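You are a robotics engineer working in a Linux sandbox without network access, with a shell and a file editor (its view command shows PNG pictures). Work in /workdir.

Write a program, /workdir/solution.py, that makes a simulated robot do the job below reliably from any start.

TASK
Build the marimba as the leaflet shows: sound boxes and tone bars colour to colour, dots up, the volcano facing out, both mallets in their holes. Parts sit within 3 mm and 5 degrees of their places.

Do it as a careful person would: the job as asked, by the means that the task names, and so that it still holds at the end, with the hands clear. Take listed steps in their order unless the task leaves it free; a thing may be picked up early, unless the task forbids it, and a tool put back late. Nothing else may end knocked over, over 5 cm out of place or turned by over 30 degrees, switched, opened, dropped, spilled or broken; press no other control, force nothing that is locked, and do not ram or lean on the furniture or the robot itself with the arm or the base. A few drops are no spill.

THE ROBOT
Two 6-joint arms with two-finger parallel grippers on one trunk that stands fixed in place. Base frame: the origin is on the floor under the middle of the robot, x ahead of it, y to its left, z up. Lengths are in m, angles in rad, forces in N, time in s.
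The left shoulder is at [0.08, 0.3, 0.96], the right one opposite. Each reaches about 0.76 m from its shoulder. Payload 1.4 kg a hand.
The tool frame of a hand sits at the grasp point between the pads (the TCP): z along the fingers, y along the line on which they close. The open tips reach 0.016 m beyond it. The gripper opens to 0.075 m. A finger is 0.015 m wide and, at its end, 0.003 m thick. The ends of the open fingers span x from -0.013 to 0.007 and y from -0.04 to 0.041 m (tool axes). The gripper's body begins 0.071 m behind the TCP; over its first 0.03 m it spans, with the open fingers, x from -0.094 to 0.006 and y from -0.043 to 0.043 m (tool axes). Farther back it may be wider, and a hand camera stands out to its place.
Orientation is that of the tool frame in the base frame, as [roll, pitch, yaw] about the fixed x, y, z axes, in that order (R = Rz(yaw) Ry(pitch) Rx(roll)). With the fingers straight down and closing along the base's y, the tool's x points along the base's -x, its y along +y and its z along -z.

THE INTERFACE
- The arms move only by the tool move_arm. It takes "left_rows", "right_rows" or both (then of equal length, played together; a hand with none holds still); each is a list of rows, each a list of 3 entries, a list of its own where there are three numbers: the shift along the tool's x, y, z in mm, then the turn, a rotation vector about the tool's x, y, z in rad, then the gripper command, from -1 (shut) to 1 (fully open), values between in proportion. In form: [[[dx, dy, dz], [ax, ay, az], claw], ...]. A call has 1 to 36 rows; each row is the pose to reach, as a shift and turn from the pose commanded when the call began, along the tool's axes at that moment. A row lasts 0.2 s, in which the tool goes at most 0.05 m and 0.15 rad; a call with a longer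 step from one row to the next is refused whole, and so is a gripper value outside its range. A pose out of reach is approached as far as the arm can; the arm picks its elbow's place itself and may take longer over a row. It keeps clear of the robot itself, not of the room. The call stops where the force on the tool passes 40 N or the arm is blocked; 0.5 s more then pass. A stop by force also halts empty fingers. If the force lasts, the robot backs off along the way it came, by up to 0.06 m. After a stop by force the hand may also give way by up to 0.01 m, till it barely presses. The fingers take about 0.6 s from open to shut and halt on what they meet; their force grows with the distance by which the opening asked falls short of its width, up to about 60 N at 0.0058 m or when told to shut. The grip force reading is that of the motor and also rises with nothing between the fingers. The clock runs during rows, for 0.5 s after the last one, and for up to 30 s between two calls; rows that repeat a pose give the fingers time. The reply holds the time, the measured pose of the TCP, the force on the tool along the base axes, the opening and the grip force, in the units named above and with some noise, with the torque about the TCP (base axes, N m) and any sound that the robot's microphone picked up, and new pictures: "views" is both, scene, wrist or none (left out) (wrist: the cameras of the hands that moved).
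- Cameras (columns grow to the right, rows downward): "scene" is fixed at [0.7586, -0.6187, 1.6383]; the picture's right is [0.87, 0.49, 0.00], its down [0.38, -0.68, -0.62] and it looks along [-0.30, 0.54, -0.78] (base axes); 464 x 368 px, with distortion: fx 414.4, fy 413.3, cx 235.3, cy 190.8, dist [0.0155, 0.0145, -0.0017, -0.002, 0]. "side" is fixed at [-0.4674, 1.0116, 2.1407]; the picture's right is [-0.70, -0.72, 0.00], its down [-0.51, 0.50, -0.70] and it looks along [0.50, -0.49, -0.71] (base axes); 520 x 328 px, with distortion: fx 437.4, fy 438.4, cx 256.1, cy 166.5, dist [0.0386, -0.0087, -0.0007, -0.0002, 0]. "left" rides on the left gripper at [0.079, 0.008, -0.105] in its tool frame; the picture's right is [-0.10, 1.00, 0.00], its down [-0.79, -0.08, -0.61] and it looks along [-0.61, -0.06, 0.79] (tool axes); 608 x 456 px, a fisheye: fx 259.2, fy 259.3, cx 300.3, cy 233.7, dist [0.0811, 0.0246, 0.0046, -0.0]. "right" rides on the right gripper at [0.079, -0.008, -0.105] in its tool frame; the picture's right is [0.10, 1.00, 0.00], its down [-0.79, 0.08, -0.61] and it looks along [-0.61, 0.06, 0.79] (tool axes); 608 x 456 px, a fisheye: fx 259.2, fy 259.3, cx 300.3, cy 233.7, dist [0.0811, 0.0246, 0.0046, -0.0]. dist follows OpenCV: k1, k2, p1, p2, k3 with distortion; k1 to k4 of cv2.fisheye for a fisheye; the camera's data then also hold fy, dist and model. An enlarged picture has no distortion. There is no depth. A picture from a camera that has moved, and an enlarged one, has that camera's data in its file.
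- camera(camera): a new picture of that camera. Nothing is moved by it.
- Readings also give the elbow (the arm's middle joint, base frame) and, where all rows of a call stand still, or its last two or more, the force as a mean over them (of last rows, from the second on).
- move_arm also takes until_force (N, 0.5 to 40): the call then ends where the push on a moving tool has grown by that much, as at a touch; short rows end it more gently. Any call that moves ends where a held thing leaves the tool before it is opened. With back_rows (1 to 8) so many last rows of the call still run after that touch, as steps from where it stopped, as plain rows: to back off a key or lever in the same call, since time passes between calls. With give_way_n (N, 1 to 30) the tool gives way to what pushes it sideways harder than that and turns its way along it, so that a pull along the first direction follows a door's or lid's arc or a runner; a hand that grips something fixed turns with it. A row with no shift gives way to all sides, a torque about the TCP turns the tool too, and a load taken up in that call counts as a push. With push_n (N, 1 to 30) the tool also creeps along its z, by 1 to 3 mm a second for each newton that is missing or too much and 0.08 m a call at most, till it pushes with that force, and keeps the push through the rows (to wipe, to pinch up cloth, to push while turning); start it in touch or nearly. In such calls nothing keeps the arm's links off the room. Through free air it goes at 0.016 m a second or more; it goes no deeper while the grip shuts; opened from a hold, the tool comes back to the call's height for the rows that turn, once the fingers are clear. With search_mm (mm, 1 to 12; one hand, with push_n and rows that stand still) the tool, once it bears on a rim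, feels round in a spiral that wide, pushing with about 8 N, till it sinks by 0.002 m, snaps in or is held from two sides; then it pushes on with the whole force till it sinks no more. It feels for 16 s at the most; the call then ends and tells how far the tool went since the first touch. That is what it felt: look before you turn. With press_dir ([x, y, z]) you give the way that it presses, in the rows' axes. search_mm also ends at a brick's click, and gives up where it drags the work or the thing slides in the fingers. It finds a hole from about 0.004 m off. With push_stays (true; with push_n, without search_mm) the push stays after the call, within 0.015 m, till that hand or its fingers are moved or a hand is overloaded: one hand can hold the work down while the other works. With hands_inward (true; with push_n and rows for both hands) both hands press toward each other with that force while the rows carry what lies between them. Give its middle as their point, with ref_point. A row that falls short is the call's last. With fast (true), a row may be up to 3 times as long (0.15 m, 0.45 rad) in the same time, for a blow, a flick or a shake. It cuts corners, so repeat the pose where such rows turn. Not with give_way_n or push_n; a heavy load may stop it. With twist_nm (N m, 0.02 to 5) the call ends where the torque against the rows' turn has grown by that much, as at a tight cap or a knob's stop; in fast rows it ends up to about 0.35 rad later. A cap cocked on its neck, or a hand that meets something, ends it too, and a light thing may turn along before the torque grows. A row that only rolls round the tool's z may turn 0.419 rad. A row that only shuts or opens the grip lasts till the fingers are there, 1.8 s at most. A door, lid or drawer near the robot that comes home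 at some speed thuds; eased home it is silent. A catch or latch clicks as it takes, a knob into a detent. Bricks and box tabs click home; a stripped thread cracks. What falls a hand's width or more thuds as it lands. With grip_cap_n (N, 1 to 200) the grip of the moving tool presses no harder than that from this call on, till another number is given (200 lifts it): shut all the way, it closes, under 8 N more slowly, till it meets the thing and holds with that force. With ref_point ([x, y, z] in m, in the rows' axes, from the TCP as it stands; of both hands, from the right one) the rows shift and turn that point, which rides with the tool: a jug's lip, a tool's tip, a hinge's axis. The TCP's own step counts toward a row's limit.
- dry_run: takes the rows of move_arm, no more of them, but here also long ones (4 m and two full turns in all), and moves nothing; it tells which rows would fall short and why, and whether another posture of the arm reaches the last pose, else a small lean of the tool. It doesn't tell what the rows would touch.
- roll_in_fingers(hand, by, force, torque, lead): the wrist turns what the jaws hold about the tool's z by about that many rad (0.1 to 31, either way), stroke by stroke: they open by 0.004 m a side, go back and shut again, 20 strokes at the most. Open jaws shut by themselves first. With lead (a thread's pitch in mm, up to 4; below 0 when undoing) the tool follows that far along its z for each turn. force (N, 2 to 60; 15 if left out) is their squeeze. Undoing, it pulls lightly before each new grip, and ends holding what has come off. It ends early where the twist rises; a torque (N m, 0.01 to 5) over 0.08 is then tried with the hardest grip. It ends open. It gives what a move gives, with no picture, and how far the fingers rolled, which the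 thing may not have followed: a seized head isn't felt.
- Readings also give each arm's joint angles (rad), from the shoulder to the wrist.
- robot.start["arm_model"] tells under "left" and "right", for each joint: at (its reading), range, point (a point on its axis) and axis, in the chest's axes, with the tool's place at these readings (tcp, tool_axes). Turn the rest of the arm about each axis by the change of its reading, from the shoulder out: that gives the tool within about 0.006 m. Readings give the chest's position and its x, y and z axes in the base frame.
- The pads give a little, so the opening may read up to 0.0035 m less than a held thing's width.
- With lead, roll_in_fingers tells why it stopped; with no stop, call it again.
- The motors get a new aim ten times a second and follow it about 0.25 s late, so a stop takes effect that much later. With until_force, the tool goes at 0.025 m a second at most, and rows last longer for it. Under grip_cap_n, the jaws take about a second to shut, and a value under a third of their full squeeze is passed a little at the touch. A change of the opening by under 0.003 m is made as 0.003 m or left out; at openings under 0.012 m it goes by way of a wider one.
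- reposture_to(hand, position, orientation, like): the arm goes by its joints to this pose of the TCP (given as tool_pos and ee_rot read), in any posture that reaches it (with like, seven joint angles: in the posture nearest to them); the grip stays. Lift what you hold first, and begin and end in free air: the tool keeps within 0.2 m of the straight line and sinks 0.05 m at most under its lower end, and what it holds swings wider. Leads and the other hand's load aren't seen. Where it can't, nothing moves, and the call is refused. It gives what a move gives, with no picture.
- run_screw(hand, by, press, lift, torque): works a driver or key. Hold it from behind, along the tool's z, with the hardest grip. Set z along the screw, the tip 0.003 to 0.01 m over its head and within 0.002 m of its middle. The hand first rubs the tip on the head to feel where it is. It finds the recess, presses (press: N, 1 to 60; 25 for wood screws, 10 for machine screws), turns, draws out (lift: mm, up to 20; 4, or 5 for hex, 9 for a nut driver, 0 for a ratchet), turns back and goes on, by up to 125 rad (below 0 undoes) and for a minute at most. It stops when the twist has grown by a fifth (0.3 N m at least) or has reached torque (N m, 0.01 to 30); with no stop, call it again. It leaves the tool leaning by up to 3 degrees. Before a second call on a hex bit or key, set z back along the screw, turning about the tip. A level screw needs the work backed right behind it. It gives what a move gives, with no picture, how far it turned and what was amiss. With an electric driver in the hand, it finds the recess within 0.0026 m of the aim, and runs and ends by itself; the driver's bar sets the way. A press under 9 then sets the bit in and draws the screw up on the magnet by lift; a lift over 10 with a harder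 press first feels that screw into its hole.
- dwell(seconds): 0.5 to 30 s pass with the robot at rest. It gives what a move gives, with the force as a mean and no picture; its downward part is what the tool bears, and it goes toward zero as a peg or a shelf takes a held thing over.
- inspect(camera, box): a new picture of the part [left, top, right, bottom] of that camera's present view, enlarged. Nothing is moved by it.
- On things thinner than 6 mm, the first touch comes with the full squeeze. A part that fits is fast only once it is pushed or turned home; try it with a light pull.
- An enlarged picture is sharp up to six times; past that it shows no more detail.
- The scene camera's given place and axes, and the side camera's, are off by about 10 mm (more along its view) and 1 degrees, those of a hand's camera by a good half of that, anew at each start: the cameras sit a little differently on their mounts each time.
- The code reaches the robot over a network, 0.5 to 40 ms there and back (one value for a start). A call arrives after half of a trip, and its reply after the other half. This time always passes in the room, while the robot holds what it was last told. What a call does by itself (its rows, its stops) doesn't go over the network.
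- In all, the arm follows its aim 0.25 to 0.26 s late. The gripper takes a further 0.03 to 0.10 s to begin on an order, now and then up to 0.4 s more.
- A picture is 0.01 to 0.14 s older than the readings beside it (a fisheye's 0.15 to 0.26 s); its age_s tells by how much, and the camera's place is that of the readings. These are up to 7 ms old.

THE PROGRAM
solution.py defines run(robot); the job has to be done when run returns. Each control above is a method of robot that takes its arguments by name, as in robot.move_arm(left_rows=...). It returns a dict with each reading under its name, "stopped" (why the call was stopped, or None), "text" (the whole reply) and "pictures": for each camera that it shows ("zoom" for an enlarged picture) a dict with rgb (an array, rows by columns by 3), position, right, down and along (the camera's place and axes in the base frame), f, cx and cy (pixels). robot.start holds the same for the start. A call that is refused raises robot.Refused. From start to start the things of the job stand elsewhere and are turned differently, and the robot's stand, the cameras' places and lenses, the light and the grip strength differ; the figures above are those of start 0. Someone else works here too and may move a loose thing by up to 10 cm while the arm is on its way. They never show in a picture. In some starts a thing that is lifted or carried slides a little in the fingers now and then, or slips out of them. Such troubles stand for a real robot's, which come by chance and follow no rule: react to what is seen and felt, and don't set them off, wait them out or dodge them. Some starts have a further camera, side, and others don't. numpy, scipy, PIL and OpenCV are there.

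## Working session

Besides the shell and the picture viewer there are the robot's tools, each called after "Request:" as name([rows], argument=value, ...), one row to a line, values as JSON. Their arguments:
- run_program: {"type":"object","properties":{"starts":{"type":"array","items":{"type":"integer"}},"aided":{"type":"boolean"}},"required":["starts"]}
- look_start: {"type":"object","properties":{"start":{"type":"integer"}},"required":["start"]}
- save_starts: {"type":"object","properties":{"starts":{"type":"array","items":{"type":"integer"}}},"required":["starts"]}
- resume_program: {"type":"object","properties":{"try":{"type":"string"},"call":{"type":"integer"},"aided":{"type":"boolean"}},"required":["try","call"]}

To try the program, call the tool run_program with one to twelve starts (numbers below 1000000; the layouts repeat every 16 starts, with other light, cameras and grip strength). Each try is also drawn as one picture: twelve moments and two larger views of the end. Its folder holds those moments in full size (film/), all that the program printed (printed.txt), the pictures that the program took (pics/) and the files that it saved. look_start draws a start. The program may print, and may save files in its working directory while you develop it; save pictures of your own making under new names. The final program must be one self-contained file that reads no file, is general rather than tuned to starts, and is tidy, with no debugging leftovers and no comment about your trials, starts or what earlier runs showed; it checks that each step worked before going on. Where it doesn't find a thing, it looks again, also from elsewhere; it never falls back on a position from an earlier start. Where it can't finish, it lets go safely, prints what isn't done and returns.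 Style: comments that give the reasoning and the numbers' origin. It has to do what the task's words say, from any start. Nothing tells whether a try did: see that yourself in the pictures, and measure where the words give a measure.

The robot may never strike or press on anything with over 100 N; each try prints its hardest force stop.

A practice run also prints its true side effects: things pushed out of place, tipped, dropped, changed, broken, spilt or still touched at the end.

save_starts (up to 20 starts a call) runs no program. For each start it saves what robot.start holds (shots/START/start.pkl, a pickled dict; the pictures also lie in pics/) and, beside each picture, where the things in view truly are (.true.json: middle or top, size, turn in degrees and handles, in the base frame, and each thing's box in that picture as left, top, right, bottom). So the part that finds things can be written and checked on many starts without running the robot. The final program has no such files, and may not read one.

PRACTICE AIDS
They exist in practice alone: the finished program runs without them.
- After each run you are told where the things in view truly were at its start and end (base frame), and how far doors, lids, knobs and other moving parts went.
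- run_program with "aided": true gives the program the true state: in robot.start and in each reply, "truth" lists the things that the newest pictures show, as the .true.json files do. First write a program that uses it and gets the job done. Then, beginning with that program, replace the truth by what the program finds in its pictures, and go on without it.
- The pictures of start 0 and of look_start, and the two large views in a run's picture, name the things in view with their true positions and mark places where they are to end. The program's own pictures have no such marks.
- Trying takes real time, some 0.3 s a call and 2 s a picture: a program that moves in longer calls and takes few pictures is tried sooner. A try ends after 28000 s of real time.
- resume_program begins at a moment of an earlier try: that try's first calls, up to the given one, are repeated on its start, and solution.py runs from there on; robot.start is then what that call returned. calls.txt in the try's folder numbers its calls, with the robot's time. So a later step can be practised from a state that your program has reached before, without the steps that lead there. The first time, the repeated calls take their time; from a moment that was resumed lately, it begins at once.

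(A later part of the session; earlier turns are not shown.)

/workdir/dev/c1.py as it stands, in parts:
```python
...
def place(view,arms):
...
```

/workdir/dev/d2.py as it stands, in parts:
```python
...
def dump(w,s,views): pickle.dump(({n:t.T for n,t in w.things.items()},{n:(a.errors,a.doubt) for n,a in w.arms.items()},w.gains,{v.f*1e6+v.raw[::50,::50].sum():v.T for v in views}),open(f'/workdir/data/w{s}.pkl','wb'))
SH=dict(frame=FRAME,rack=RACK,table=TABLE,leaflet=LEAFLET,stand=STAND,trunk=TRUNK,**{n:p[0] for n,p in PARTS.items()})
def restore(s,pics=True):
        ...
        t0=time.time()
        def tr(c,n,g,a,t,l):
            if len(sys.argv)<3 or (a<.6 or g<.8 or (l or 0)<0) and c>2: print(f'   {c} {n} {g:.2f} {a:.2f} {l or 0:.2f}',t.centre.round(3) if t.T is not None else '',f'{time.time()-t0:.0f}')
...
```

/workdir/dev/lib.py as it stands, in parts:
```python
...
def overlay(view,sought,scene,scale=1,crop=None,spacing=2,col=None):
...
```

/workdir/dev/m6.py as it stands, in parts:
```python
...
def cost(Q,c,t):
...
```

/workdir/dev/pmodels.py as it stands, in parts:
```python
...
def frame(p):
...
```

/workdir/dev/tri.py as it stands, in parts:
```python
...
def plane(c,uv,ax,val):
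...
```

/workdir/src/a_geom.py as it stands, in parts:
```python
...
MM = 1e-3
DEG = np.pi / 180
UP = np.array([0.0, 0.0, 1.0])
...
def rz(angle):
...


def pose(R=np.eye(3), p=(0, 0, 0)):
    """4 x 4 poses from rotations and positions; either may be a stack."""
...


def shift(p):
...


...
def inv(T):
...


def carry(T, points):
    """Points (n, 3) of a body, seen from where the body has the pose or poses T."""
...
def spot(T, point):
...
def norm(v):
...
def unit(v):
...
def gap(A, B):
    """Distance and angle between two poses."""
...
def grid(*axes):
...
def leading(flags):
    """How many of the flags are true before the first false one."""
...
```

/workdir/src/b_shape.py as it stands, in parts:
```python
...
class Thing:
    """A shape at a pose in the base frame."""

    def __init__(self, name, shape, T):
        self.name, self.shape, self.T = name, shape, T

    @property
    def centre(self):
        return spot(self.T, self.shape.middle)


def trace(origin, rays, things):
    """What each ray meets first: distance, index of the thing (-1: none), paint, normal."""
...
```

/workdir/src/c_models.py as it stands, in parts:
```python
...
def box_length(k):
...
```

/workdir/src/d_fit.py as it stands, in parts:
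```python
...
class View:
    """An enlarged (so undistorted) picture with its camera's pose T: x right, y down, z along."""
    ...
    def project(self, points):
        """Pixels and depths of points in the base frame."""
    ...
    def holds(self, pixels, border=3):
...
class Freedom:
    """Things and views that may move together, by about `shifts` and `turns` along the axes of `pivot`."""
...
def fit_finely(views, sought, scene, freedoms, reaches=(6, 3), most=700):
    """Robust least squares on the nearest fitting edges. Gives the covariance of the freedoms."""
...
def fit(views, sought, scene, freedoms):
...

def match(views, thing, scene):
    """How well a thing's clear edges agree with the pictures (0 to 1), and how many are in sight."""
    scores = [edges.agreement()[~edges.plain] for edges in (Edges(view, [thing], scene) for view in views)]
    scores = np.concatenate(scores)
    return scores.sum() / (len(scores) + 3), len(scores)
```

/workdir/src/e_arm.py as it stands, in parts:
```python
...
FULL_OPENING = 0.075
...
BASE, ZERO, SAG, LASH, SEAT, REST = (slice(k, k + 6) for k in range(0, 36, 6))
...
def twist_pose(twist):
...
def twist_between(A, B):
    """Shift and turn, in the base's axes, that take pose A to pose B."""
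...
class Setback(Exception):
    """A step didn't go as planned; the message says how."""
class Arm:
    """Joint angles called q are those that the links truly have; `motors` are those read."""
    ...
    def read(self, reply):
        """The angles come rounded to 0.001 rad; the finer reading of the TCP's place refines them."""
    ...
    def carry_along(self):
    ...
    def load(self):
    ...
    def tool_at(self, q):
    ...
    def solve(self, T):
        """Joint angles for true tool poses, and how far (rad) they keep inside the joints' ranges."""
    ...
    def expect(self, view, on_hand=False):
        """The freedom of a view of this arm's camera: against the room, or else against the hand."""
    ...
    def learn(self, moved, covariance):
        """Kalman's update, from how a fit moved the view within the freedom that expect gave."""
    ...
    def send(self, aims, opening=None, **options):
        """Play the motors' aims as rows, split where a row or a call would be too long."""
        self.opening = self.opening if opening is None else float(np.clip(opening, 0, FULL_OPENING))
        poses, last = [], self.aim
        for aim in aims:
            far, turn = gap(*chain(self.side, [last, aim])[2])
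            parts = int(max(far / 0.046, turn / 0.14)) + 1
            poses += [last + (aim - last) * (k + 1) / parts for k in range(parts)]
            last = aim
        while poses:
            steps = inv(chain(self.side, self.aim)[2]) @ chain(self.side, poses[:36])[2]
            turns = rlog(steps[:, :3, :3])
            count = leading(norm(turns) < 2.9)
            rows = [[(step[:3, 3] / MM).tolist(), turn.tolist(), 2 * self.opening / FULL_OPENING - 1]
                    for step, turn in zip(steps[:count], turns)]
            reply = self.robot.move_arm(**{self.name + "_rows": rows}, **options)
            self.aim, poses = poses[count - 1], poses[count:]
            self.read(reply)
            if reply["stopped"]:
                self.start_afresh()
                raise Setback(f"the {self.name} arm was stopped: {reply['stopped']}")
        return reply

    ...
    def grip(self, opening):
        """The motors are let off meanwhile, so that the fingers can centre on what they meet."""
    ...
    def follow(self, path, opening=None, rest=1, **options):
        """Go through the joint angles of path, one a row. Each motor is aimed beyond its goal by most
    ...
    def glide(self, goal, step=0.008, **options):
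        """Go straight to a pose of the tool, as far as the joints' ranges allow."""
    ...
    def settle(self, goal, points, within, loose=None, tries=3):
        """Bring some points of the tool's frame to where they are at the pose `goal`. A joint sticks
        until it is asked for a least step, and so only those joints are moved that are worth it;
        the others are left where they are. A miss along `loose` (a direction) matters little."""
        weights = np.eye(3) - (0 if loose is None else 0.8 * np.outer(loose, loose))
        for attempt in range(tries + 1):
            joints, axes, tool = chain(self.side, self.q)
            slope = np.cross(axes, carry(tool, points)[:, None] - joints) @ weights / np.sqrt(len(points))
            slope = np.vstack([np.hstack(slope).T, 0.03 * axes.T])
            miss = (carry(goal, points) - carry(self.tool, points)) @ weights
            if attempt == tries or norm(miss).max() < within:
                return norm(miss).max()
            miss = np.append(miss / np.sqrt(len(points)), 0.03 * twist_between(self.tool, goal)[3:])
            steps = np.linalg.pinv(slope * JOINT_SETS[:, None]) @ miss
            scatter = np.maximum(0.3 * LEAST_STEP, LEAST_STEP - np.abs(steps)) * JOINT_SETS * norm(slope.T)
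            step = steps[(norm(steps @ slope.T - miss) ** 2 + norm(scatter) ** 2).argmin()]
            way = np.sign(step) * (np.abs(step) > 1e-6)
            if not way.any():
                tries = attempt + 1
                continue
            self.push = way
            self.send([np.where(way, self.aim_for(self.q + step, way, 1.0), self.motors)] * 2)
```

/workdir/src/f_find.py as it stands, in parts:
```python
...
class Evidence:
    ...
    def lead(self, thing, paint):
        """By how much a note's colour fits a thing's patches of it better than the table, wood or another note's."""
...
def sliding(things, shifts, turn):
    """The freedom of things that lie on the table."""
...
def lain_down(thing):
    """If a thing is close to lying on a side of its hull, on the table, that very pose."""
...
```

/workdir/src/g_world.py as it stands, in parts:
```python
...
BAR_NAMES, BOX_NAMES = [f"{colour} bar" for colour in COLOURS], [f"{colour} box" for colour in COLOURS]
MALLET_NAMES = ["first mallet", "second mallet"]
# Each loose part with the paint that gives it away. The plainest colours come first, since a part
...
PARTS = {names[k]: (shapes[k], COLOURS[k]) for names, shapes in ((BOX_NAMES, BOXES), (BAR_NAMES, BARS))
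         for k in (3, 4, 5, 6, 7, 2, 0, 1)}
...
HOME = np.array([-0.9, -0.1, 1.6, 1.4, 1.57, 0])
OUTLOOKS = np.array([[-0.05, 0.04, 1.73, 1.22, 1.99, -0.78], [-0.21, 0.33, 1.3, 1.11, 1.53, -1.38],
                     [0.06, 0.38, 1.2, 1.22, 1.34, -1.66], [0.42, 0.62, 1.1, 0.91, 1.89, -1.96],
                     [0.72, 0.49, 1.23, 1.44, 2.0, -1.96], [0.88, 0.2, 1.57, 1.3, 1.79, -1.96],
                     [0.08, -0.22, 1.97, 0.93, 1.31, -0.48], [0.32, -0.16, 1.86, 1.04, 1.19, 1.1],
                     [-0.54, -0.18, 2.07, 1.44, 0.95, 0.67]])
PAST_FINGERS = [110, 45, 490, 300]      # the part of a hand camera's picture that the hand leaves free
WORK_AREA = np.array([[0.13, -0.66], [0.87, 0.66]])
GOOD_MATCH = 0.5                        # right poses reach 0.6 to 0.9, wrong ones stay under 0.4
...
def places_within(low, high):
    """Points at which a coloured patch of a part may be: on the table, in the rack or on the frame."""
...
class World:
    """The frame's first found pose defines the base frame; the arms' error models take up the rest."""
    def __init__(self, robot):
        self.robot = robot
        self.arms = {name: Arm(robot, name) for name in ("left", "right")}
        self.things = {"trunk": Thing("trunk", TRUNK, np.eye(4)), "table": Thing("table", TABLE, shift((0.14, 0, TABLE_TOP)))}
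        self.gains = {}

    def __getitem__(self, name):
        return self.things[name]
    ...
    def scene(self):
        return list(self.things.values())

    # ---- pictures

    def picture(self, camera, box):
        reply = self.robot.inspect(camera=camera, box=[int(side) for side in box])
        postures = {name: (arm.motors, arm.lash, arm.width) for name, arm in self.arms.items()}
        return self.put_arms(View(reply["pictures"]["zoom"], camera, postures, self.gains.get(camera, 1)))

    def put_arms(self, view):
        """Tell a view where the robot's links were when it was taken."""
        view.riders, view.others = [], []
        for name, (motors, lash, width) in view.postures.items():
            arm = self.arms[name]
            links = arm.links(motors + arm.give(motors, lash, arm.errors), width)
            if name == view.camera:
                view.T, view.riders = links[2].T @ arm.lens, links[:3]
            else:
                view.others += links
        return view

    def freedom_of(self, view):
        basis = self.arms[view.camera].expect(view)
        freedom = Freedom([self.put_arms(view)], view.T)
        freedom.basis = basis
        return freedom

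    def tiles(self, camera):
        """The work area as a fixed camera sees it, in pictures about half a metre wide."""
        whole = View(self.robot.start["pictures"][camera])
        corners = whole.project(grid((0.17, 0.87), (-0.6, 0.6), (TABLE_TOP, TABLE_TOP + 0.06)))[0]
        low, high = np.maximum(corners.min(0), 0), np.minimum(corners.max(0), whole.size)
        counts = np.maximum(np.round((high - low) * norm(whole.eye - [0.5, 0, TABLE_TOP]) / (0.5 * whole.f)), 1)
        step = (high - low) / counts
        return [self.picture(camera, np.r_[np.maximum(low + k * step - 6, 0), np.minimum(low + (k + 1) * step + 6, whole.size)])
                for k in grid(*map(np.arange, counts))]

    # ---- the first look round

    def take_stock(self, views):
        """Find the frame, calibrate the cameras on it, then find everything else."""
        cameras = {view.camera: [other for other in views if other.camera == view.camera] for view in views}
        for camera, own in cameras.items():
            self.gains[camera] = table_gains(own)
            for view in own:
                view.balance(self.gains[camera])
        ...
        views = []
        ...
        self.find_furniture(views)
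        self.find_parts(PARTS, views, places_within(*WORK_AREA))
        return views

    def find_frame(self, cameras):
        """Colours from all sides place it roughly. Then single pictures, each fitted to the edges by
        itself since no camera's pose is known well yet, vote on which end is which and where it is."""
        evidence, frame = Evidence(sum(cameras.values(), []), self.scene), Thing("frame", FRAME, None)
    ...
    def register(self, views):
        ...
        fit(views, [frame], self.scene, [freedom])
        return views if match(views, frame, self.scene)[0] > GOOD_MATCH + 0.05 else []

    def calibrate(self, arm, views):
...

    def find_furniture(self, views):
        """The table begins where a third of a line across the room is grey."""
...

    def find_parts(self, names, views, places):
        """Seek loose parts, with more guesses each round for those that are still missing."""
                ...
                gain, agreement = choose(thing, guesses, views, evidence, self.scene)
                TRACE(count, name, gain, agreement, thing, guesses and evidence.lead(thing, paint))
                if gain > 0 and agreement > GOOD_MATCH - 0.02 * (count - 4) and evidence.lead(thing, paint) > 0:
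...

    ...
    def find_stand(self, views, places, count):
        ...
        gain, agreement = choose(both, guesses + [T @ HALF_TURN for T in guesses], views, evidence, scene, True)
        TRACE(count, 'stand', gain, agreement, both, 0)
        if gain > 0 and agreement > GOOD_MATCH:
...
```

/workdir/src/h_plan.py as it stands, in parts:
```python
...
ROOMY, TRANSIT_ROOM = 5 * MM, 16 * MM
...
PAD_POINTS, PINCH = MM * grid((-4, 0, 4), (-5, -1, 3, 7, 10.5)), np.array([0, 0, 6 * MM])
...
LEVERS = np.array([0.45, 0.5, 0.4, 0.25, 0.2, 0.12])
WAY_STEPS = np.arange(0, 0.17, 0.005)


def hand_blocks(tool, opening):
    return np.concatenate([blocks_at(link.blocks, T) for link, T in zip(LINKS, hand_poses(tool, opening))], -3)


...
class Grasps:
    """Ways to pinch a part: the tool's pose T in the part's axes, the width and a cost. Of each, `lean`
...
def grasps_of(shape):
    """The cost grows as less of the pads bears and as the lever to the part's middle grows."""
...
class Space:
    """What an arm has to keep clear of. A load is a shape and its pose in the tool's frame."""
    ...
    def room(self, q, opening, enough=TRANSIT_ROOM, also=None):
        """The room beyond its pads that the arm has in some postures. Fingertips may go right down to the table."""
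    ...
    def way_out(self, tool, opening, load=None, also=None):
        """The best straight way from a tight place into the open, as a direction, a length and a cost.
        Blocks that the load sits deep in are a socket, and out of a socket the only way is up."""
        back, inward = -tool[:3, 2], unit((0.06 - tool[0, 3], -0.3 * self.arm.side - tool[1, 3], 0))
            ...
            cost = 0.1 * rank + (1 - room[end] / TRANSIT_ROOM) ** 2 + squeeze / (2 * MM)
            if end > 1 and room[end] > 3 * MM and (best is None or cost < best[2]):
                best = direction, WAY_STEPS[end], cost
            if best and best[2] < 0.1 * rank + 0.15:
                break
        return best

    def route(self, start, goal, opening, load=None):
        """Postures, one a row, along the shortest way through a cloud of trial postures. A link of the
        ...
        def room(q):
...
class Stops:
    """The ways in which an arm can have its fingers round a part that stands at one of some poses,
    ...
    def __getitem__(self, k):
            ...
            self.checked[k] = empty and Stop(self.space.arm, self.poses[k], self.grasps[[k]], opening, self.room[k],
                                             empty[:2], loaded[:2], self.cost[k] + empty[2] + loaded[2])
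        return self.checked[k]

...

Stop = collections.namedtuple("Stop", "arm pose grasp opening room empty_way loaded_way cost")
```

```bash
cd /workdir; python - <<'EOF'
p='/workdir/src/e_arm.py';s=open(p).read()
s=s.replace('''        """Play the motors' aims as rows, split where a row or a call would be too long."""
        self.opening = self.opening if opening is None else float(np.clip(opening, 0, FULL_OPENING))
        poses, last = [], self.aim
''','''        """Play the motors' aims as rows, split where a row or a call would be too long.
        The jaws change only after a third of the way, when they have left the last tight place."""
        poses, last, before = [], self.aim, self.opening
        self.opening = before if opening is None else float(np.clip(opening, 0, FULL_OPENING))
''').replace('''        while poses:
''','''        claws = [2 * (before if k < len(poses) // 3 else self.opening) / FULL_OPENING - 1 for k in range(len(poses))]
        while poses:
''').replace('''            rows = [[(step[:3, 3] / MM).tolist(), turn.tolist(), 2 * self.opening / FULL_OPENING - 1]
                    for step, turn in zip(steps[:count], turns)]
''','''            rows = [[(step[:3, 3] / MM).tolist(), turn.tolist(), claw] for step, turn, claw in zip(steps[:count], turns, claws)]
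''').replace("self.aim, poses = poses[count - 1], poses[count:]","self.aim, poses, claws = poses[count - 1], poses[count:], claws[count:]").replace("0.8 * np.outer(loose, loose)","0.9 * np.outer(loose, loose)")
open(p,'w').write(s)

p='/workdir/src/b_shape.py';s=open(p).read()
s=s.replace('''    """A shape at a pose in the base frame."""

    def __init__(self, name, shape, T):
        self.name, self.shape, self.T = name, shape, T
''','''    """A shape at a pose in the base frame, which is good to about `doubt`."""

    def __init__(self, name, shape, T):
        self.name, self.shape, self.T, self.doubt = name, shape, T, 2 * MM

    def away_from(self, T):
        """How far the point of it that is farthest off lies from where it would be at the pose T."""
        return norm(carry(self.T, self.shape.hull) - carry(T, self.shape.hull)).max(-1)
''')
open(p,'w').write(s)

p='/workdir/src/h_plan.py';s=open(p).read()
s=s.replace('''"""The best straight way from a tight place into the open, as a direction, a length and a cost.
''','''"""The best straight way from a tight place into the open, if there is one.
''').replace('''            if end > 1 and room[end] > 3 * MM and (best is None or cost < best[2]):
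                best = direction, WAY_STEPS[end], cost
            if best and best[2] < 0.1 * rank + 0.15:
''','''            if end > 1 and room[end] > 3 * MM and (best is None or cost < best.cost):
                tight = end - leading(room[end:0:-1] > min(room[0], ROOMY) + 2 * MM)
                best = Way(direction, WAY_STEPS[end], WAY_STEPS[min(tight + 1, end)], cost)
            if best and best.cost < 0.1 * rank + 0.15:
''').replace('''                                             empty[:2], loaded[:2], self.cost[k] + empty[2] + loaded[2])''','''                                             empty, loaded, self.cost[k] + empty.cost + loaded.cost)''')
s=s.replace('''

Stop = collections.namedtuple("Stop", "arm pose grasp opening room empty_way loaded_way cost")
''','')
s=s.replace('''WAY_STEPS = np.arange(0, 0.17, 0.005)
''','''WAY_STEPS = np.arange(0, 0.17, 0.005)

# A way leads out of a tight place, whose last stretch is `narrow` long. A stop is the hand round a part.
Way = collections.namedtuple("Way", "direction length narrow cost")
Stop = collections.namedtuple("Stop", "arm pose grasp opening room empty_way loaded_way cost")
''')
open(p,'w').write(s)

p='/workdir/src/g_world.py';s=open(p).read()
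s=s.replace('''        self.gains = {}

''','''        self.gains, self.mounts = {}, {}        # each camera's white balance, and the fixed ones' true poses
        self.seated, self.suspects = set(), set()

''')
s=s.replace('''        return list(self.things.values())

''','''        return list(self.things.values())

    def other(self, arm):
        return self.arms["left" if arm.name == "right" else "right"]

    def space(self, arm, without=(), other=None):
        """What is in an arm's way; `other` is a posture to reckon the other arm in."""
        mate = self.other(arm)
        things = [thing for thing in self.scene if thing is not arm.held and thing not in without]
        return Space(arm, things + mate.links(mate.q if other is None else other, mate.width), self["table"].T[0, 3])

    def travel(self, arm, q, opening=None, rest=1):
        opening = arm.opening if opening is None else opening
        arm.follow(self.space(arm).route(arm.q, q, arm.width if arm.held else opening, arm.load), opening, rest)

    def park(self, arm):
        if np.abs(arm.q - HOME).max() > 0.1:
            self.travel(arm, HOME)

''')
s=s.replace('''        return self.put_arms(View(reply["pictures"]["zoom"], camera, postures, self.gains.get(camera, 1)))
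''','''        view = View(reply["pictures"]["zoom"], camera, postures, self.gains.get(camera, 1))
        view.T = self.mounts.get(camera, view.T)
        return self.put_arms(view)
''')
s=s.replace('''    def freedom_of(self, view):
        basis = self.arms[view.camera].expect(view)
        freedom = Freedom([self.put_arms(view)], view.T)
        freedom.basis = basis
        return freedom
''','''    def freedom_of(self, view, on_hand=False):
        basis = self.arms[view.camera].expect(view, on_hand)
        freedom = Freedom([self.put_arms(view)], view.T)
        freedom.basis, freedom.members = basis, [view] if on_hand else freedom.members
        return freedom
''')
s=s.replace('''    # ---- the first look round
''','''    def close_ups(self, point, reach=0.12):
        """Pictures of a place by those fixed cameras that have a clear sight of some of it."""
        views, links = [], [link for arm in self.arms.values() for link in arm.links(arm.q, arm.width)]
        for camera, T in self.mounts.items():
            whole, points = View(self.robot.start["pictures"][camera]), point + grid(*[(-0.04, 0, 0.04)] * 2, [0])
            whole.T = T
            (pixel, depth), sight = whole.project(point), points - whole.eye
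            if whole.holds(pixel, 10) and (trace(whole.eye, unit(sight), links)[0] > norm(sight)).mean() > 0.3:
                half = max(reach * whole.f / depth, whole.size[0] / 12)
                views.append(self.picture(camera, np.r_[np.maximum(pixel - half, 0), np.minimum(pixel + half, whole.size)]))
        return views

    def survey(self, arms):
        """Pictures of the whole table, by the fixed cameras and from these arms' outlooks."""
        for arm in self.arms.values():
            self.park(arm)
        views = [view for camera in ("scene", "side") if camera in self.robot.start["pictures"] for view in self.tiles(camera)]
        for arm in arms:
            for q in OUTLOOKS:
                self.travel(arm, q, FULL_OPENING)
                views.append(self.picture(arm.name, PAST_FINGERS))
            self.park(arm)
        return views

    # ---- the first look round
''')
s=s.replace('''        self.find_parts(PARTS, views, places_within(*WORK_AREA))
        return views
''','''        self.find_parts(PARTS, views, places_within(*WORK_AREA))
        for arm in self.arms.values():
            for view in cameras[arm.name][::3]:
                self.find_fingers(arm, view)
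        return views
''')
s=s.replace('''        return views if match(views, frame, self.scene)[0] > GOOD_MATCH + 0.05 else []
''','''        if match(views, frame, self.scene)[0] < GOOD_MATCH + 0.05:
            return []
        self.mounts[views[0].camera] = views[0].T
        return views
''')
s=s.replace('''    def find_furniture(self, views):''','''    def find_fingers(self, arm, view):
        """The fingers in a hand camera's picture tell how that camera sits on the hand."""
        freedom = self.freedom_of(view, on_hand=True)
        covariance = fit([view], view.riders[:2], self.scene, [freedom])
        TRACE('fingers', view, freedom.basis @ freedom.moved, [match([view], finger, self.scene) for finger in view.riders[:2]])
        if min(match([view], finger, self.scene)[0] for finger in view.riders[:2]) > GOOD_MATCH:
            arm.learn(freedom.moved, covariance)

    def find_furniture(self, views):''')
s=s.replace("TRACE(count, name, gain, agreement, thing, guesses and evidence.lead(thing, paint))","TRACE('part', count, name, gain, agreement, thing, guesses and evidence.lead(thing, paint))").replace("TRACE(count, 'stand', gain, agreement, both, 0)","TRACE('part', count, 'stand', gain, agreement, both, 0)")
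s=s.rstrip()+'''

    # ---- keeping track

    def leeway(self, thing, doubt):
        """How a thing may have moved: in the plane of the pads, flat on the table, or any way."""
        turn = doubt / min(thing.shape.radius, 0.15)
        for arm in self.arms.values():
            if arm.held is thing:
                return Freedom([thing], thing.T @ inv(arm.hold) @ shift(PINCH), (doubt, 0.3 * MM, doubt), (0.008, turn, 0.008))
        if thing.name == "frame":
            return sliding([thing] + [self[name] for name in self.seated], doubt, turn)
        level = lain_down(thing) if thing.name in PARTS else thing.T
        if level is not None and thing.away_from(level) < 0.1 * MM:
            return sliding([thing], doubt, turn)
        return Freedom([thing], shift(thing.centre), doubt, turn)

    def look(self, arm, wanted, close_up=None):
        """A picture by an arm's camera (and close-ups of a place by the fixed ones) corrects the arm
        and all that it shows, together. Gives those of the wanted things that aren't where they were."""
        views = [self.picture(arm.name, PAST_FINGERS)] + ([] if close_up is None else self.close_ups(close_up))
        eye, scene = self.freedom_of(views[0]), self.scene
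        arm.carry_along()
        eye.members += [arm.held] if arm.held else []
        shown = [thing for thing in scene if thing.name not in ("table", "trunk", "leaflet")]
        counts = sum(np.bincount(Edges(view, shown, scene, 12).owner, minlength=len(scene)) for view in views)
        sought = [thing for thing in shown if thing in wanted or counts[scene.index(thing)] > 8]
        own = {thing: self.leeway(thing, thing.doubt) for thing in sought if thing.name not in self.seated}
        freedoms = [eye, *own.values()] + [Freedom([view], shift(close_up), 1.2 * MM, 0.001) for view in views[1:]]
        fit_finely(views, sought, scene, freedoms, (8, 4), 400)
        lost = [thing for thing in wanted if thing in own]
        for doubt in (3 * MM, 10 * MM):
            for thing in lost:
                before, agreement = [(member, member.T) for member in own[thing].members], match(views, thing, scene)[0]
                fit(views, [thing], scene, [self.leeway(thing, doubt)])
                if match(views, thing, scene)[0] < agreement + 0.03:
                    for member, member.T in before:
                        pass
            lost = [thing for thing in lost if is_amiss(*match(views, thing, scene))]
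        covariance = fit_finely(views, sought, scene, freedoms, (4, 2), 400)
        scores = dict(zip(sought, matches(views, sought, scene)))
        if arm.held:
            arm.hold = inv(views[0].riders[2].T) @ arm.held.T
        if sum((score - GOOD_MATCH) * count for thing, (score, count) in scores.items() if thing is not arm.held) > 0:
            arm.learn(eye.moved, covariance[:6, :6])
        for each in self.arms.values():
            if each.held and each is not arm:
                each.hold = inv(each.tool) @ each.held.T
            each.carry_along()
        for thing, (score, count) in scores.items():
            if is_amiss(score, count):
                self.suspects.add(thing.name)
            elif count > 60:
                self.suspects.discard(thing.name)
                thing.doubt = max(thing.doubt / 2, 0.4 * MM if thing.name == "frame" else MM)
        TRACE('look', arm, views, sought, scores, eye, own)
        return [thing for thing in wanted if is_amiss(*scores[thing])]


def is_amiss(agreement, count):
    return count > 30 and agreement < GOOD_MATCH - 0.1
'''
open(p,'w').write(s)

p='/workdir/src/d_fit.py';s=open(p).read()
i=s.index('def match(views, thing, scene):')
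s=s[:i]+'''def matches(views, things, scene):
    """For each thing, how well its clear edges agree with the pictures (0 to 1), and how many are in sight."""
    sums = np.zeros((len(things), 2))
    for edges in (Edges(view, things, scene) for view in views):
        agreement = edges.agreement()
        for k, thing in enumerate(things):
            own = (edges.owner == edges.scene.index(thing)) & ~edges.plain
            sums[k] += agreement[own].sum(), own.sum()
    return [(total / (count + 3), count) for total, count in sums]


def match(views, thing, scene):
    return matches(views, [thing], scene)[0]
'''
open(p,'w').write(s)
EOF
sed -i 's/def tr(c,n,g,a,t,l):/def tr(kind,*A):\n            if kind!="part": print(kind,A[1]*1000,np.round(A[2],2).ravel());return\n            c,n,g,a,t,l=A/' dev/d2.py
cat > dev/f1.py <<'EOF'
from d2 import *
ims=[]
def tr(kind,v,m,sc): print(v.camera,m*1000,np.round(sc,2).ravel());ims.append(overlay(v,v.riders[:2],w.scene,1.5)[450:900,:])
lib.TRACE=tr
for s in map(int,sys.argv[1:]):
    w,views=restore(s)
    for a in w.arms.values():
        e0=a.errors.copy()
        for v in [v for v in views if v.camera==a.name][::3]: w.find_fingers(a,v)
        print(s,(a.errors-e0)[SEAT]*1000,np.sqrt(np.diag(a.doubt))[SEAT]*1000)
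cv2.imwrite('/workdir/v/a.png',np.vstack([np.hstack(ims[i:i+2]) for i in (0,4,8)]))
EOF
cd dev; export OMP_NUM_THREADS=1; python f1.py 5 10 3
```

```text
left [-0.19 -0.47  0.42 -0.12 -0.76  2.74] [  0.76 102.     0.92  79.  ]
left [-0.    0.03 -0.05 -0.34  0.06  0.85] [  0.68  96.     0.73 115.  ]
left [-0.04 -0.02  0.01 -0.22  0.24  0.33] [ 0.89 45.    0.83 25.  ]
5 [-0.4   0.38 -0.37  0.36  2.14 -3.51] [0.49 0.23 0.19 1.38 2.82 2.72]
right [ 0.3  -0.33 -0.36  0.32  0.53  0.6 ] [  0.88  81.     0.72 100.  ]
right [-0.04 -0.01  0.    0.29  0.   -0.92] [  0.62 108.     0.66 100.  ]
right [-0.02 -0.01 -0.01  0.21  0.2  -0.15] [ 0.87 89.    0.8  55.  ]
5 [-0.23 -0.22  0.43 -0.05  0.41  0.82] [0.52 0.24 0.2  1.46 3.05 2.74]
left [ 0.46  1.45 -1.39 -0.9   0.57 -1.66] [ 0.87 52.    0.9  70.  ]
left [ 0.19 -0.14 -0.07  0.32  0.12 -0.44] [  0.76  54.     0.68 102.  ]
left [ 0.05  0.02 -0.07 -0.04  0.01  0.22] [ 0.53 55.    0.51 33.  ]
10 [ 0.78 -1.47  1.52 -1.03 -1.81  1.22] [0.6  0.3  0.34 1.57 3.29 3.42]
right [ 1.16 -1.3  -1.68  1.78  0.24 -1.73] [  0.71 113.     0.83  90.  ]
right [ 0.02  0.   -0.01  0.27  0.1  -0.77] [  0.61 111.     0.56  91.  ]
right [ 0.03  0.01 -0.02  0.38  0.32 -0.41] [ 0.91 54.    0.82 28.  ]
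10 [-0.82 -1.19  1.9  -0.41 -0.09  3.69] [0.51 0.23 0.2  1.38 2.92 2.83]
left [ 0.11  0.35 -0.37 -0.79 -0.33  1.36] [ 0.6  86.    0.91 67.  ]
left [ 0.09  0.04 -0.11 -0.37  0.09  0.79] [  0.68  87.     0.76 105.  ]
left [ 0.    0.   -0.05 -0.13  0.23  0.25] [ 0.85 47.    0.79 21.  ]
3 [ 0.08 -0.44  0.44 -0.28  0.85 -2.56] [0.52 0.24 0.22 1.42 2.93 2.91]
right [ 0.75 -1.39 -1.97  1.02  0.4   0.26] [ 0.93 63.    0.82 98.  ]
right [ 0.09 -0.07 -0.18  0.31  0.01 -0.66] [  0.62 102.     0.67  98.  ]
right [-0.03 -0.01 -0.07  0.08  0.03 -0.1 ] [ 0.94 72.    0.87 35.  ]
3 [-0.56 -1.57  2.06 -0.67  0.55  1.1 ] [0.56 0.24 0.21 1.39 3.06 3.  ]
```

View /workdir/v/a.png

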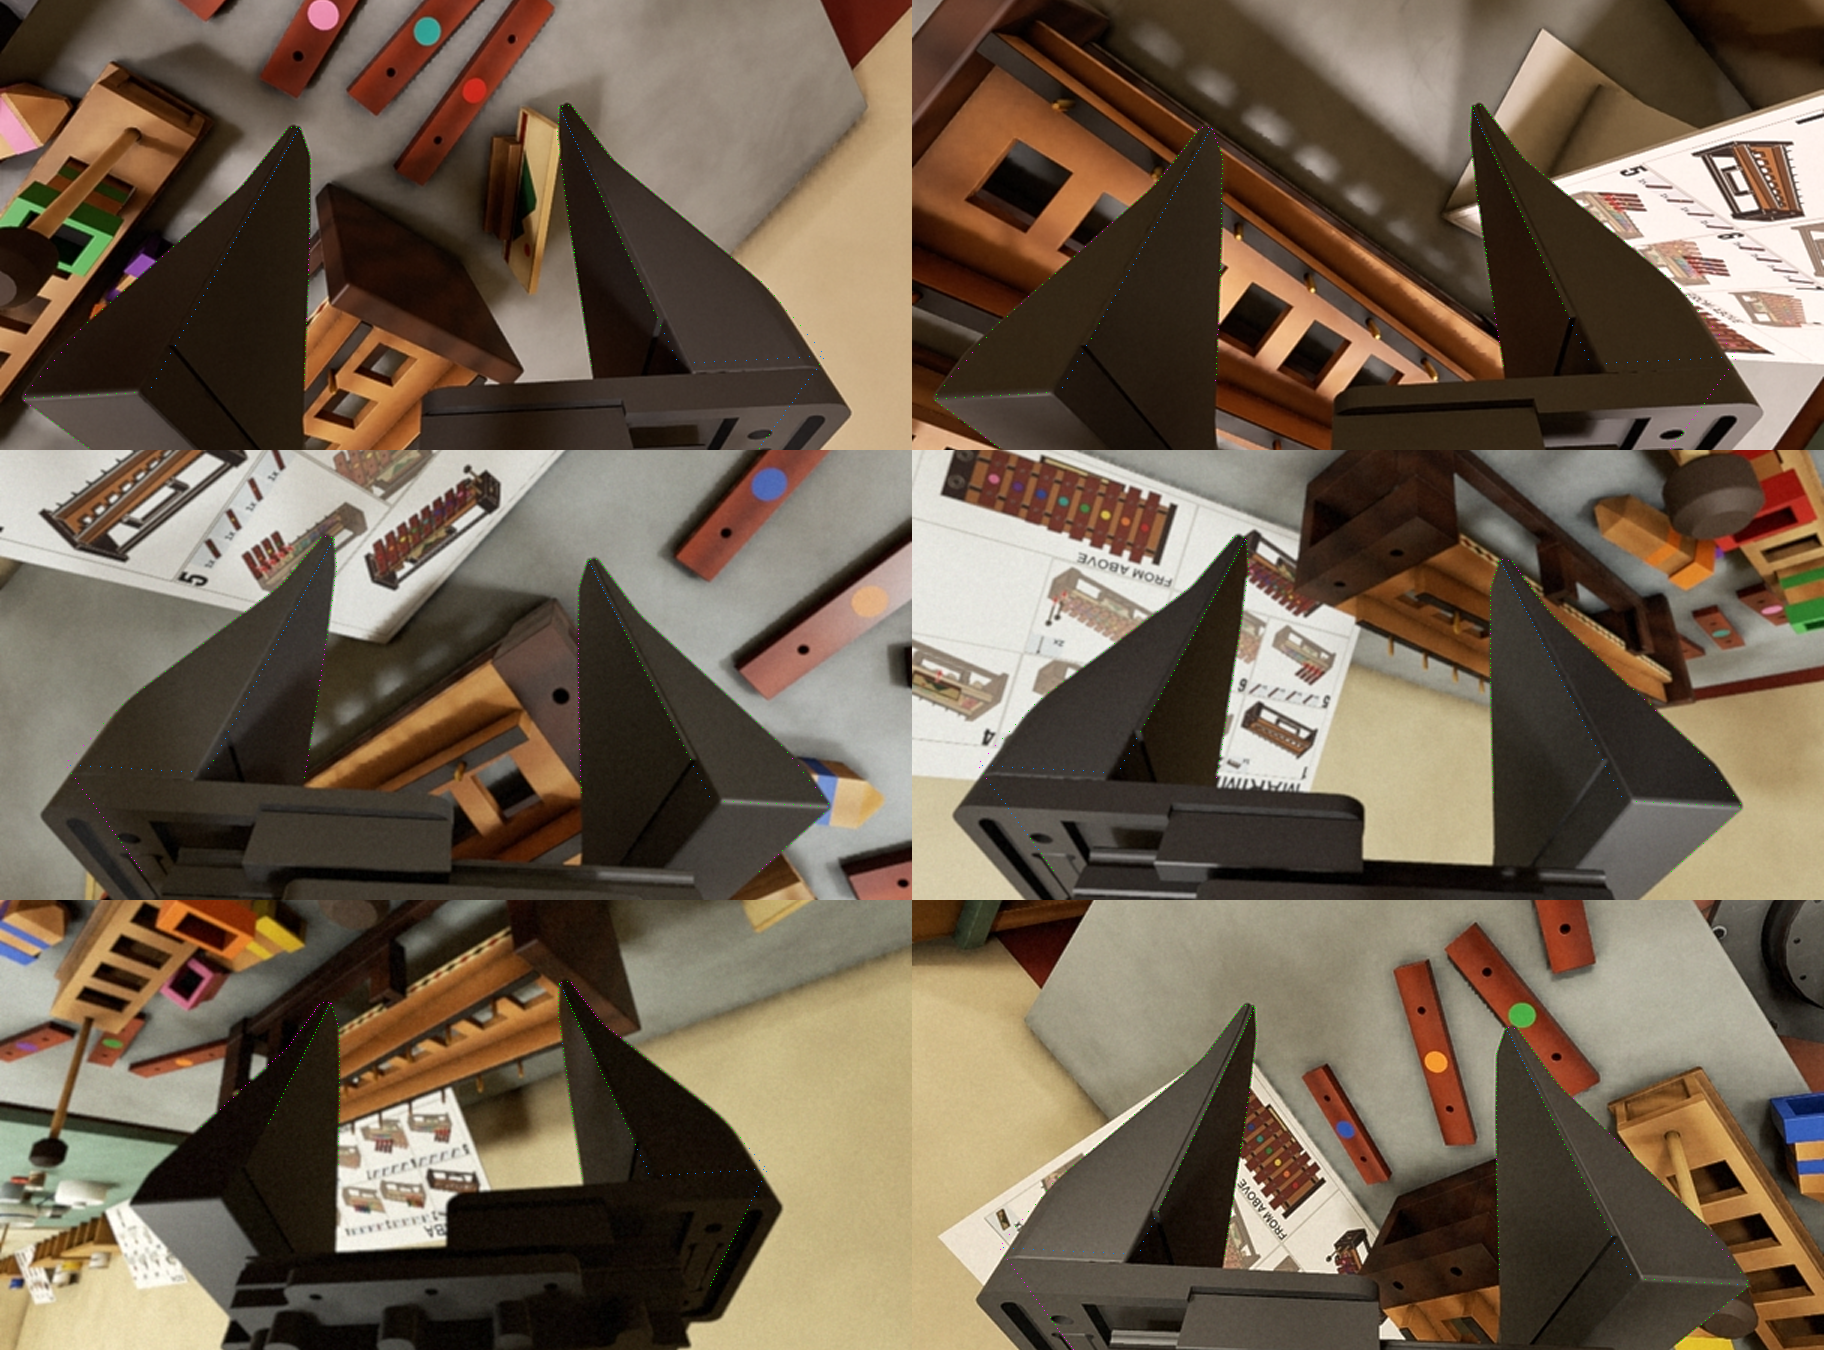

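```bash
cd /workdir; cat > src/i_hands.py <<'EOF'
# ======================================================================================
# What the hands do: take a part, and put it somewhere
# ======================================================================================

# How much wider than a part the jaws may be to take it, and to let it go.
TAKING_SLACKS, LEAVING_SLACKS = MM * np.array([5, 8, 12, 18]), MM * np.array([4, 6, 9, 12])
FINGERTIPS = MM * np.array([[0, -15, 9], [0, 15, 9]])
HOVER = 6 * MM


def tool_of(stop):
    return stop.pose @ stop.grasp.T[0] @ stop.grasp.lean[0]


def along(way, distance):
    return shift(way.direction * distance)


def stops_to_take(world, arm, thing, grasps, other=None):
    return Stops(world.space(arm, [thing], other), thing.shape, thing.T[None], grasps, TAKING_SLACKS)


def take(world, thing, stop):
    """Come in by the stop's way, looking afresh at each halt, close the jaws and lift the part out."""
    arm, way = stop.arm, stop.empty_way
    world.travel(arm, arm.solve(along(way, way.length) @ tool_of(stop))[0], stop.opening)
    if world.look(arm, [thing]) or thing.away_from(stop.pose) > 12 * MM:
        raise Setback(f"the {thing.name} isn't where it was")
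    stop = stops_to_take(world, arm, thing, stop.grasp).best()
    if not stop or stop.empty_way.direction @ way.direction < 0.99:
        raise Setback(f"from close by there is less room round the {thing.name}")
    way = stop.empty_way
    top, hover = along(way, way.length) @ tool_of(stop), along(way, min(way.narrow + HOVER, way.length))
    try:
        if gap(arm.tool, hover @ tool_of(stop))[0] > 15 * MM:
            arm.glide(hover @ tool_of(stop), opening=stop.opening)
            world.look(arm, [thing])
            stop = stop._replace(pose=thing.T)
        tool = tool_of(stop)
        here = along(way, (arm.tool - tool)[:3, 3] @ way.direction) @ tool
        arm.settle(here, FINGERTIPS, MM + stop.room / 4, way.direction)
        arm.glide(tool, opening=stop.opening)
        miss = arm.settle(tool, FINGERTIPS, 1.5 * MM, tries=2)
        TRACE('reached', arm, thing, stop, miss)
        if miss > 5 * MM:
            raise Setback(f"the fingers don't get round the {thing.name}")
        close_on(world, arm, thing, stop)
    except Setback:
        arm.grip(stop.opening)
        arm.glide(top)
        thing.doubt = 4 * MM
        raise
    arm.glide(along(stop.loaded_way, stop.loaded_way.length) @ arm.tool, 0.012)
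    check_hold(world, arm)


def close_on(world, arm, thing, stop):
    """The pads bring the part into line, so it can differ from the plan only in their plane.
    They give a little, and a part that has yet to turn into line reads wider."""
    width, leaning = stop.grasp.width[0], gap(np.eye(4), stop.grasp.lean[0])[1]
    off = twist_between(np.eye(4), inv(arm.tool) @ tool_of(stop)) * [1, 0, 1, 0, 1, 0]
    arm.grip(0)
    TRACE('closed', arm, thing, width)
    if not -4 * MM < arm.width - width < 2.5 * MM + 0.03 * leaning:
        raise Setback(f"the jaws don't hold the {thing.name} as planned")
    arm.held, arm.hold, thing.doubt = thing, twist_pose(off) @ inv(stop.grasp.T[0]), 2 * MM
    arm.carry_along()
    world.seated.discard(thing.name)


def check_hold(world, arm, also=(), close_up=None):
    thing = arm.held
    if arm.width < 3 * MM:
        arm.held = None
        world.suspects.add(thing.name)
        raise Setback(f"the {thing.name} slipped out of the fingers")
    lost = world.look(arm, [thing, *also], close_up)
    if lost:
        raise Setback(f"the {lost[0].name} isn't where it should be")


def present_grasp(arm):
    return Grasps(inv(arm.hold)[None], [arm.width + 1.5 * MM], [0.0])


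Berth = collections.namedtuple("Berth", "base poses drops prices entry")


def seat_of(world, name):
    """Where a part may be let go, in the frame's axes: at its seat or so little above that it only slides home.
    `entry` is how far above the seat it enters what guides it."""
    shape, turns = PARTS[name][0], np.array([0, np.pi])
    if name in BOX_NAMES:
        entry, drops = box_length(BOX_NAMES.index(name)) - 20, np.array([3, 8, 15, 24, 34])
    elif name in BAR_NAMES:
        entry, drops = PIN_TOP - RAIL, np.array([2, 6, 10])
    elif name in MALLET_NAMES:
        entry, drops, turns = DECK - MALLET_FOOT, np.array([3, 12]), np.arange(0, 360, 20) * DEG
    else:
        entry, drops, turns = DECK - SILL, np.array([3, 12, 24]), np.zeros(1)
    drop, turn = grid(drops * MM, turns).T
    return Berth(world["frame"], shift(np.outer(drop, UP)) @ SEATS[name] @ pose(rz(turn)), drop, drop / 0.02, entry * MM)


def stops_to_put(world, arm, thing, berth, grasps, other=None):
    space = world.space(arm, [thing], other)
    return Stops(space, thing.shape, berth.base.T @ berth.poses, grasps, LEAVING_SLACKS, berth.prices)


def put(world, arm, berth):
    """Bring the held part over its berth, line it up by sight, lower it and let go."""
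    thing, base = arm.held, berth.base

    def plan():
        stop = stops_to_put(world, arm, thing, berth, present_grasp(arm)).best()
        if not stop:
            raise Setback(f"the {thing.name} can't be put in as it lies in the hand")
        chosen = np.abs(base.T @ berth.poses - stop.pose).sum((1, 2)).argmin()
        return stop, berth.poses[chosen], berth.entry - berth.drops[chosen]

    def tool_over(height):
        return shift(height * UP) @ base.T @ goal @ inv(arm.hold)

    stop, goal, entry = plan()
    world.travel(arm, arm.solve(tool_over(stop.loaded_way.length))[0])
    check_hold(world, arm, [base])
    stop, goal, entry = plan()
    if gap(arm.tool, tool_over(stop.loaded_way.length))[0] > 20 * MM:
        world.travel(arm, arm.solve(tool_over(stop.loaded_way.length))[0])
    corners = carry(goal, thing.shape.hull)
    foot = thing.shape.hull[corners[:, 2] < corners[:, 2].min() + 0.5 * MM]
    foot = foot.mean(0) + 0.6 * (foot - foot.mean(0))
    for attempt in range(4):
        arm.glide(tool_over(entry + HOVER + 2 * MM))
        # The last stretch is made by the shoulder alone, since joints that start together don't keep step.
        for _ in range(3):
            check_hold(world, arm, [base], spot(thing.T, foot.mean(0)))
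            touching = arm.solve(tool_over(entry))[0]
            stroke = np.eye(6)[1] * HOVER / norm(spot(thing.T, foot.mean(0))[:2] - (0.08, -0.3 * arm.side))
            ready, before = arm.tool_at(touching - stroke), arm.tool
            miss = arm.settle(ready, carry(arm.hold, foot), 0.4 * MM, unit((tool_over(entry) - ready)[:3, 3]))
            TRACE('lined', arm, thing, miss, gap(arm.tool, before)[0])
            if gap(arm.tool, before)[0] < 1.5 * MM:
                break
        down = arm.q + np.eye(6)[1] * (touching[1] - arm.q[1]) + stroke * min(entry / HOVER, 1.3)
        arm.follow(np.linspace(arm.q, down, 4)[1:])
        TRACE('stroke', arm, thing, down - arm.q)
        arm.glide(tool_over(0))
        check_hold(world, arm, [base], thing.centre)
        off = carry(inv(base.T) @ thing.T, foot) - carry(goal, foot)
        TRACE('lowered', arm, thing, off)
        if off[:, 2].max() < min(entry / 2, 12 * MM) and norm(off[:, :2]).max() < 5 * MM:
            break
    else:
        arm.glide(tool_over(stop.loaded_way.length))
        raise Setback(f"the {thing.name} won't go in")
    arm.grip(stop.opening)
    arm.held, thing.T, thing.doubt, base.doubt = None, shift(-(berth.entry - entry) * UP) @ base.T @ goal, 2 * MM, MM
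    arm.glide(along(stop.empty_way, stop.empty_way.length) @ arm.tool, 0.01)
    if world.look(arm, [thing, base], thing.centre):
        raise Setback(f"the {thing.name} isn't where it was put")
EOF
cat > dev/dbg.py <<'EOF'
import pickle,time,os,sys
np.set_printoptions(precision=1,suppress=True,linewidth=200)
class Spy:
    def __init__(s,robot,n=0): s.r=robot;s.log=[];s.start=robot.start;s.Refused=robot.Refused;s.n=n;s.t=0;s.t0=time.time()
    def __getattr__(s,n):
        if n.startswith('__'): raise AttributeError(n)
        def call(**kw):
            r=getattr(s.r,n)(**kw);s.n+=1;s.t=r.get('t',s.t);return r
        return call
SPY=None;LOG=[];MOVES=[];NLOOK=[0];STATE={}
def say(*a):
    LOG.append(f'[{SPY.n} t{SPY.t:.0f} r{time.time()-SPY.t0:.0f}] '+' '.join(map(str,a)))
    with open('log.txt','a') as f: f.write(LOG[-1]+'\n')
def _overlay(view,sought,scene):
    im=view.raw[:,:,::-1].copy();e=Edges(view,sought,scene,spacing=4,most=900)
    if len(e):
        for u,s,p in zip(e.pixels,e.agreement(),e.plain): im[int(round(u[1])),int(round(u[0]))]=(0,255,0) if s>.5 else (255,128,0) if p else (255,0,255)
    return im
def TRACE(kind,*A):
    if kind=='look':
        arm,views,sought,scores,eye,own=A
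        say('look',arm.name[0],len(views),'eye',(eye.basis@eye.moved)*1000,'; '.join(f'{t.name} {s:.2f}/{c:.0f}'+(f' {norm((own[t].basis@own[t].moved)[:3])*1000:.1f}' if t in own else '') for t,(s,c) in scores.items() if s<.55 and c>25 or t is arm.held or t.name=='frame'))
        os.makedirs('looks',exist_ok=True);ims=[_overlay(v,sought,STATE['w'].scene) for v in views];H=max(i.shape[0] for i in ims)
        cv2.imwrite(f'looks/{SPY.n:04d}.jpg',np.hstack([np.pad(i,((0,H-i.shape[0]),(0,0),(0,0))) for i in ims]),[1,92,cv2.IMWRITE_JPEG_SAMPLING_FACTOR,cv2.IMWRITE_JPEG_SAMPLING_FACTOR_444])
    elif kind=='reached':
        arm,thing,stop,miss=A;say('reached',thing.name,f'miss {miss*1000:.1f} room {stop.room*1000:.1f} open {stop.opening*1000:.0f}','off(tool)',(inv(tool_of(stop))@arm.tool)[:3,3]*1000,'q',np.round(arm.q,2).tolist())
    elif kind=='closed': say('closed',f'{A[0].width*1000:.1f}/{A[2]*1000:.1f}')
    elif kind=='lined': say('lined',f'miss {A[2]*1000:.1f} moved {A[3]*1000:.1f}')
    elif kind=='stroke': say('stroke short',A[2]*1000)
    elif kind=='lowered': say('lowered',A[2].mean(0)*1000,f'zmax {A[2][:,2].max()*1000:.1f}')
    elif kind in('part','fingers'): pass
    else: say(kind,*A)
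_send=Arm.send
def send(s,aims,opening=None,**o):
    m0,a0=s.motors.copy(),s.aim.copy()
    try: return _send(s,aims,opening,**o)
    finally: MOVES.append((SPY.n,s.side,m0,a0,np.array(aims),s.motors.copy(),bool(s.held),sys._getframe(1).f_code.co_name))
Arm.send=send
def shape_names(): return dict(frame=FRAME,rack=RACK,table=TABLE,leaflet=LEAFLET,stand=STAND,trunk=TRUNK,**{n:p[0] for n,p in PARTS.items()})
def checkpoint(w,tag=''):
    d=dict(n=SPY.n,things={n:(t.T,t.doubt) for n,t in w.things.items()},arms={n:{k:(v.name if k=='held' and v else v) for k,v in a.__dict__.items() if k!='robot'} for n,a in w.arms.items()},
           rest={k:v for k,v in w.__dict__.items() if k not in('robot','arms','things')},start={**SPY.start,'pictures':{k:{**p,'rgb':cv2.imencode('.jpg',p['rgb'])[1]} for k,p in SPY.start['pictures'].items()}})
    os.makedirs('ck',exist_ok=True);pickle.dump(d,open(f'ck/{SPY.n:04d}.pkl','wb'));pickle.dump(MOVES,open('moves.pkl','wb'));say('checkpoint',tag)
def load_world(path,robot):
    d=pickle.load(open(path,'rb'));robot.start=d['start'];robot.n=d['n']
    for p in robot.start['pictures'].values(): p['rgb']=cv2.imdecode(p['rgb'],1)
    w=World(robot);SH=shape_names();w.things={}
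    for n,(T,doubt) in d['things'].items(): w.things[n]=Thing(n,SH[n],T);w.things[n].doubt=doubt
    w.__dict__.update(d['rest'])
    for n,a in w.arms.items():
        a.__dict__.update(d['arms'][n]);a.held=w.things[a.held] if a.held else None
    return w
def begin(robot,resume=None):
    global SPY
    SPY=Spy(robot)
    if resume: w=STATE['w']=load_world(resume,SPY);return w
    w=STATE['w']=World(SPY)
    for a in w.arms.values():
        if a.tool[2,3]<1.0: a.glide(shift((1.02-a.tool[2,3])*UP)@a.tool,.03)
    w.take_stock(w.survey(w.arms.values()));checkpoint(w,'stock');return w
EOF
cat > dev/y1.py <<'EOF'
def direct(w,name):
    thing=w[name];berth=seat_of(w,name);best=None
    for arm in w.arms.values():
        A=stops_to_take(w,arm,thing,grasps_of(thing.shape),HOME)
        if not len(A): continue
        B=stops_to_put(w,arm,thing,berth,A.grasps[:600],HOME)
        ia={n:k for k,n in enumerate(A.grasps.number)}
        total=B.cost+np.array([A.cost[ia[n]] for n in B.grasps.number])-B.grasps.cost
        order=np.argsort(total)
        for k in order[np.unique(np.geomspace(1,max(len(order),1),30).astype(int)-1)[:len(order)]]:
            if best and total[k]>best[0]-.3: break
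            a=A[ia[B.grasps.number[k]]];b=a and B[k]
            if b and (not best or a.cost+b.cost-a.grasp.cost[0]<best[0]): best=(a.cost+b.cost-a.grasp.cost[0],a,b)
    return best
def run(robot):
    w=begin(robot);done=0
    for name in ['red box','green box','purple box','panel','red bar','green bar','purple bar','first mallet','second mallet']:
        if name not in w.things: continue
        try:
            plan=direct(w,name)
            if not plan: say('no plan',name);continue
            c,a,b=plan;arm=a.arm;say('PLAN',name,arm.name,f'{c:.1f}',a.empty_way,b.loaded_way)
            w.park(w.other(arm));take(w,w[name],a);put(w,arm,seat_of(w,name));done+=1
            say('DONE',name,(inv(w['frame'].T@SEATS[name])@w[name].T)[:3,3]*1000);w.seated.add(name);checkpoint(w,name)
        except Setback as e:
            say('SETBACK',e);checkpoint(w,name)
            if any(a.held for a in w.arms.values()): break
    print(done,[l for l in LOG if 'SETBACK' in l or 'no plan' in l],LOG[-1])
EOF
cat > dev/o1.py <<'EOF'
from d2 import *
exec(open('y1.py').read(),lib.__dict__)
for s in map(int,sys.argv[1:]):
    w,_=restore(s,False);out=[];t0=time.time()
    for a in w.arms.values(): a.motors=HOME.copy()
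    for n in SEATS:
        p=lib.direct(w,n)
        if p:
            c,a,b=p;arm=a.arm;t1=time.time()
            try:
                r1=w.space(arm).route(arm.q,arm.solve(along(a.empty_way,a.empty_way.length)@tool_of(a))[0],a.opening)
                r2=w.space(arm,[w[n]]).route(arm.solve(along(a.loaded_way,a.loaded_way.length)@tool_of(a))[0],arm.solve(along(b.loaded_way,b.loaded_way.length)@tool_of(b))[0],a.grasp.width[0],(w[n].shape,inv(a.grasp.T[0])))
                out.append(f'{n} {arm.name[0]} {c:.1f} [{len(r1)},{len(r2)} {time.time()-t1:.1f}s]')
            except Setback as e: out.append(f'{n} {e}')
        else: out.append(n+' -')
        w[n].T=w['frame'].T@SEATS[n]
    print(s,f'{time.time()-t0:.0f}s',', '.join(out),flush=True)
EOF
cd dev; export OMP_NUM_THREADS=1; python o1.py 5 15
```

```text
5 31s red box l 0.7 [26,22 0.5s], orange box the right arm has no clear way, yellow box -, green box l 1.1 [26,30 0.7s], teal box -, blue box -, purple box -, pink box -, panel the left arm has no clear way, red bar l 0.9 [14,25 0.4s], orange bar -, yellow bar l 0.9 [15,26 0.1s], green bar the right arm has no clear way, teal bar the left arm has no clear way, blue bar the right arm has no clear way, purple bar -, pink bar the left arm has no clear way, first mallet the right arm has no clear way, second mallet l 1.0 [24,27 0.4s]
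15 27s red box the left arm has no clear way, orange box l 1.6 [14,30 1.3s], yellow box -, green box -, teal box -, blue box -, purple box -, pink box the right arm has no clear way, panel -, red bar the left arm has no clear way, orange bar -, yellow bar l 0.9 [14,22 0.1s], green bar the right arm has no clear way, teal bar the left arm has no clear way, blue bar the right arm has no clear way, purple bar -, pink bar -, first mallet r 0.4 [16,25 0.1s], second mallet the left arm has no clear way
```

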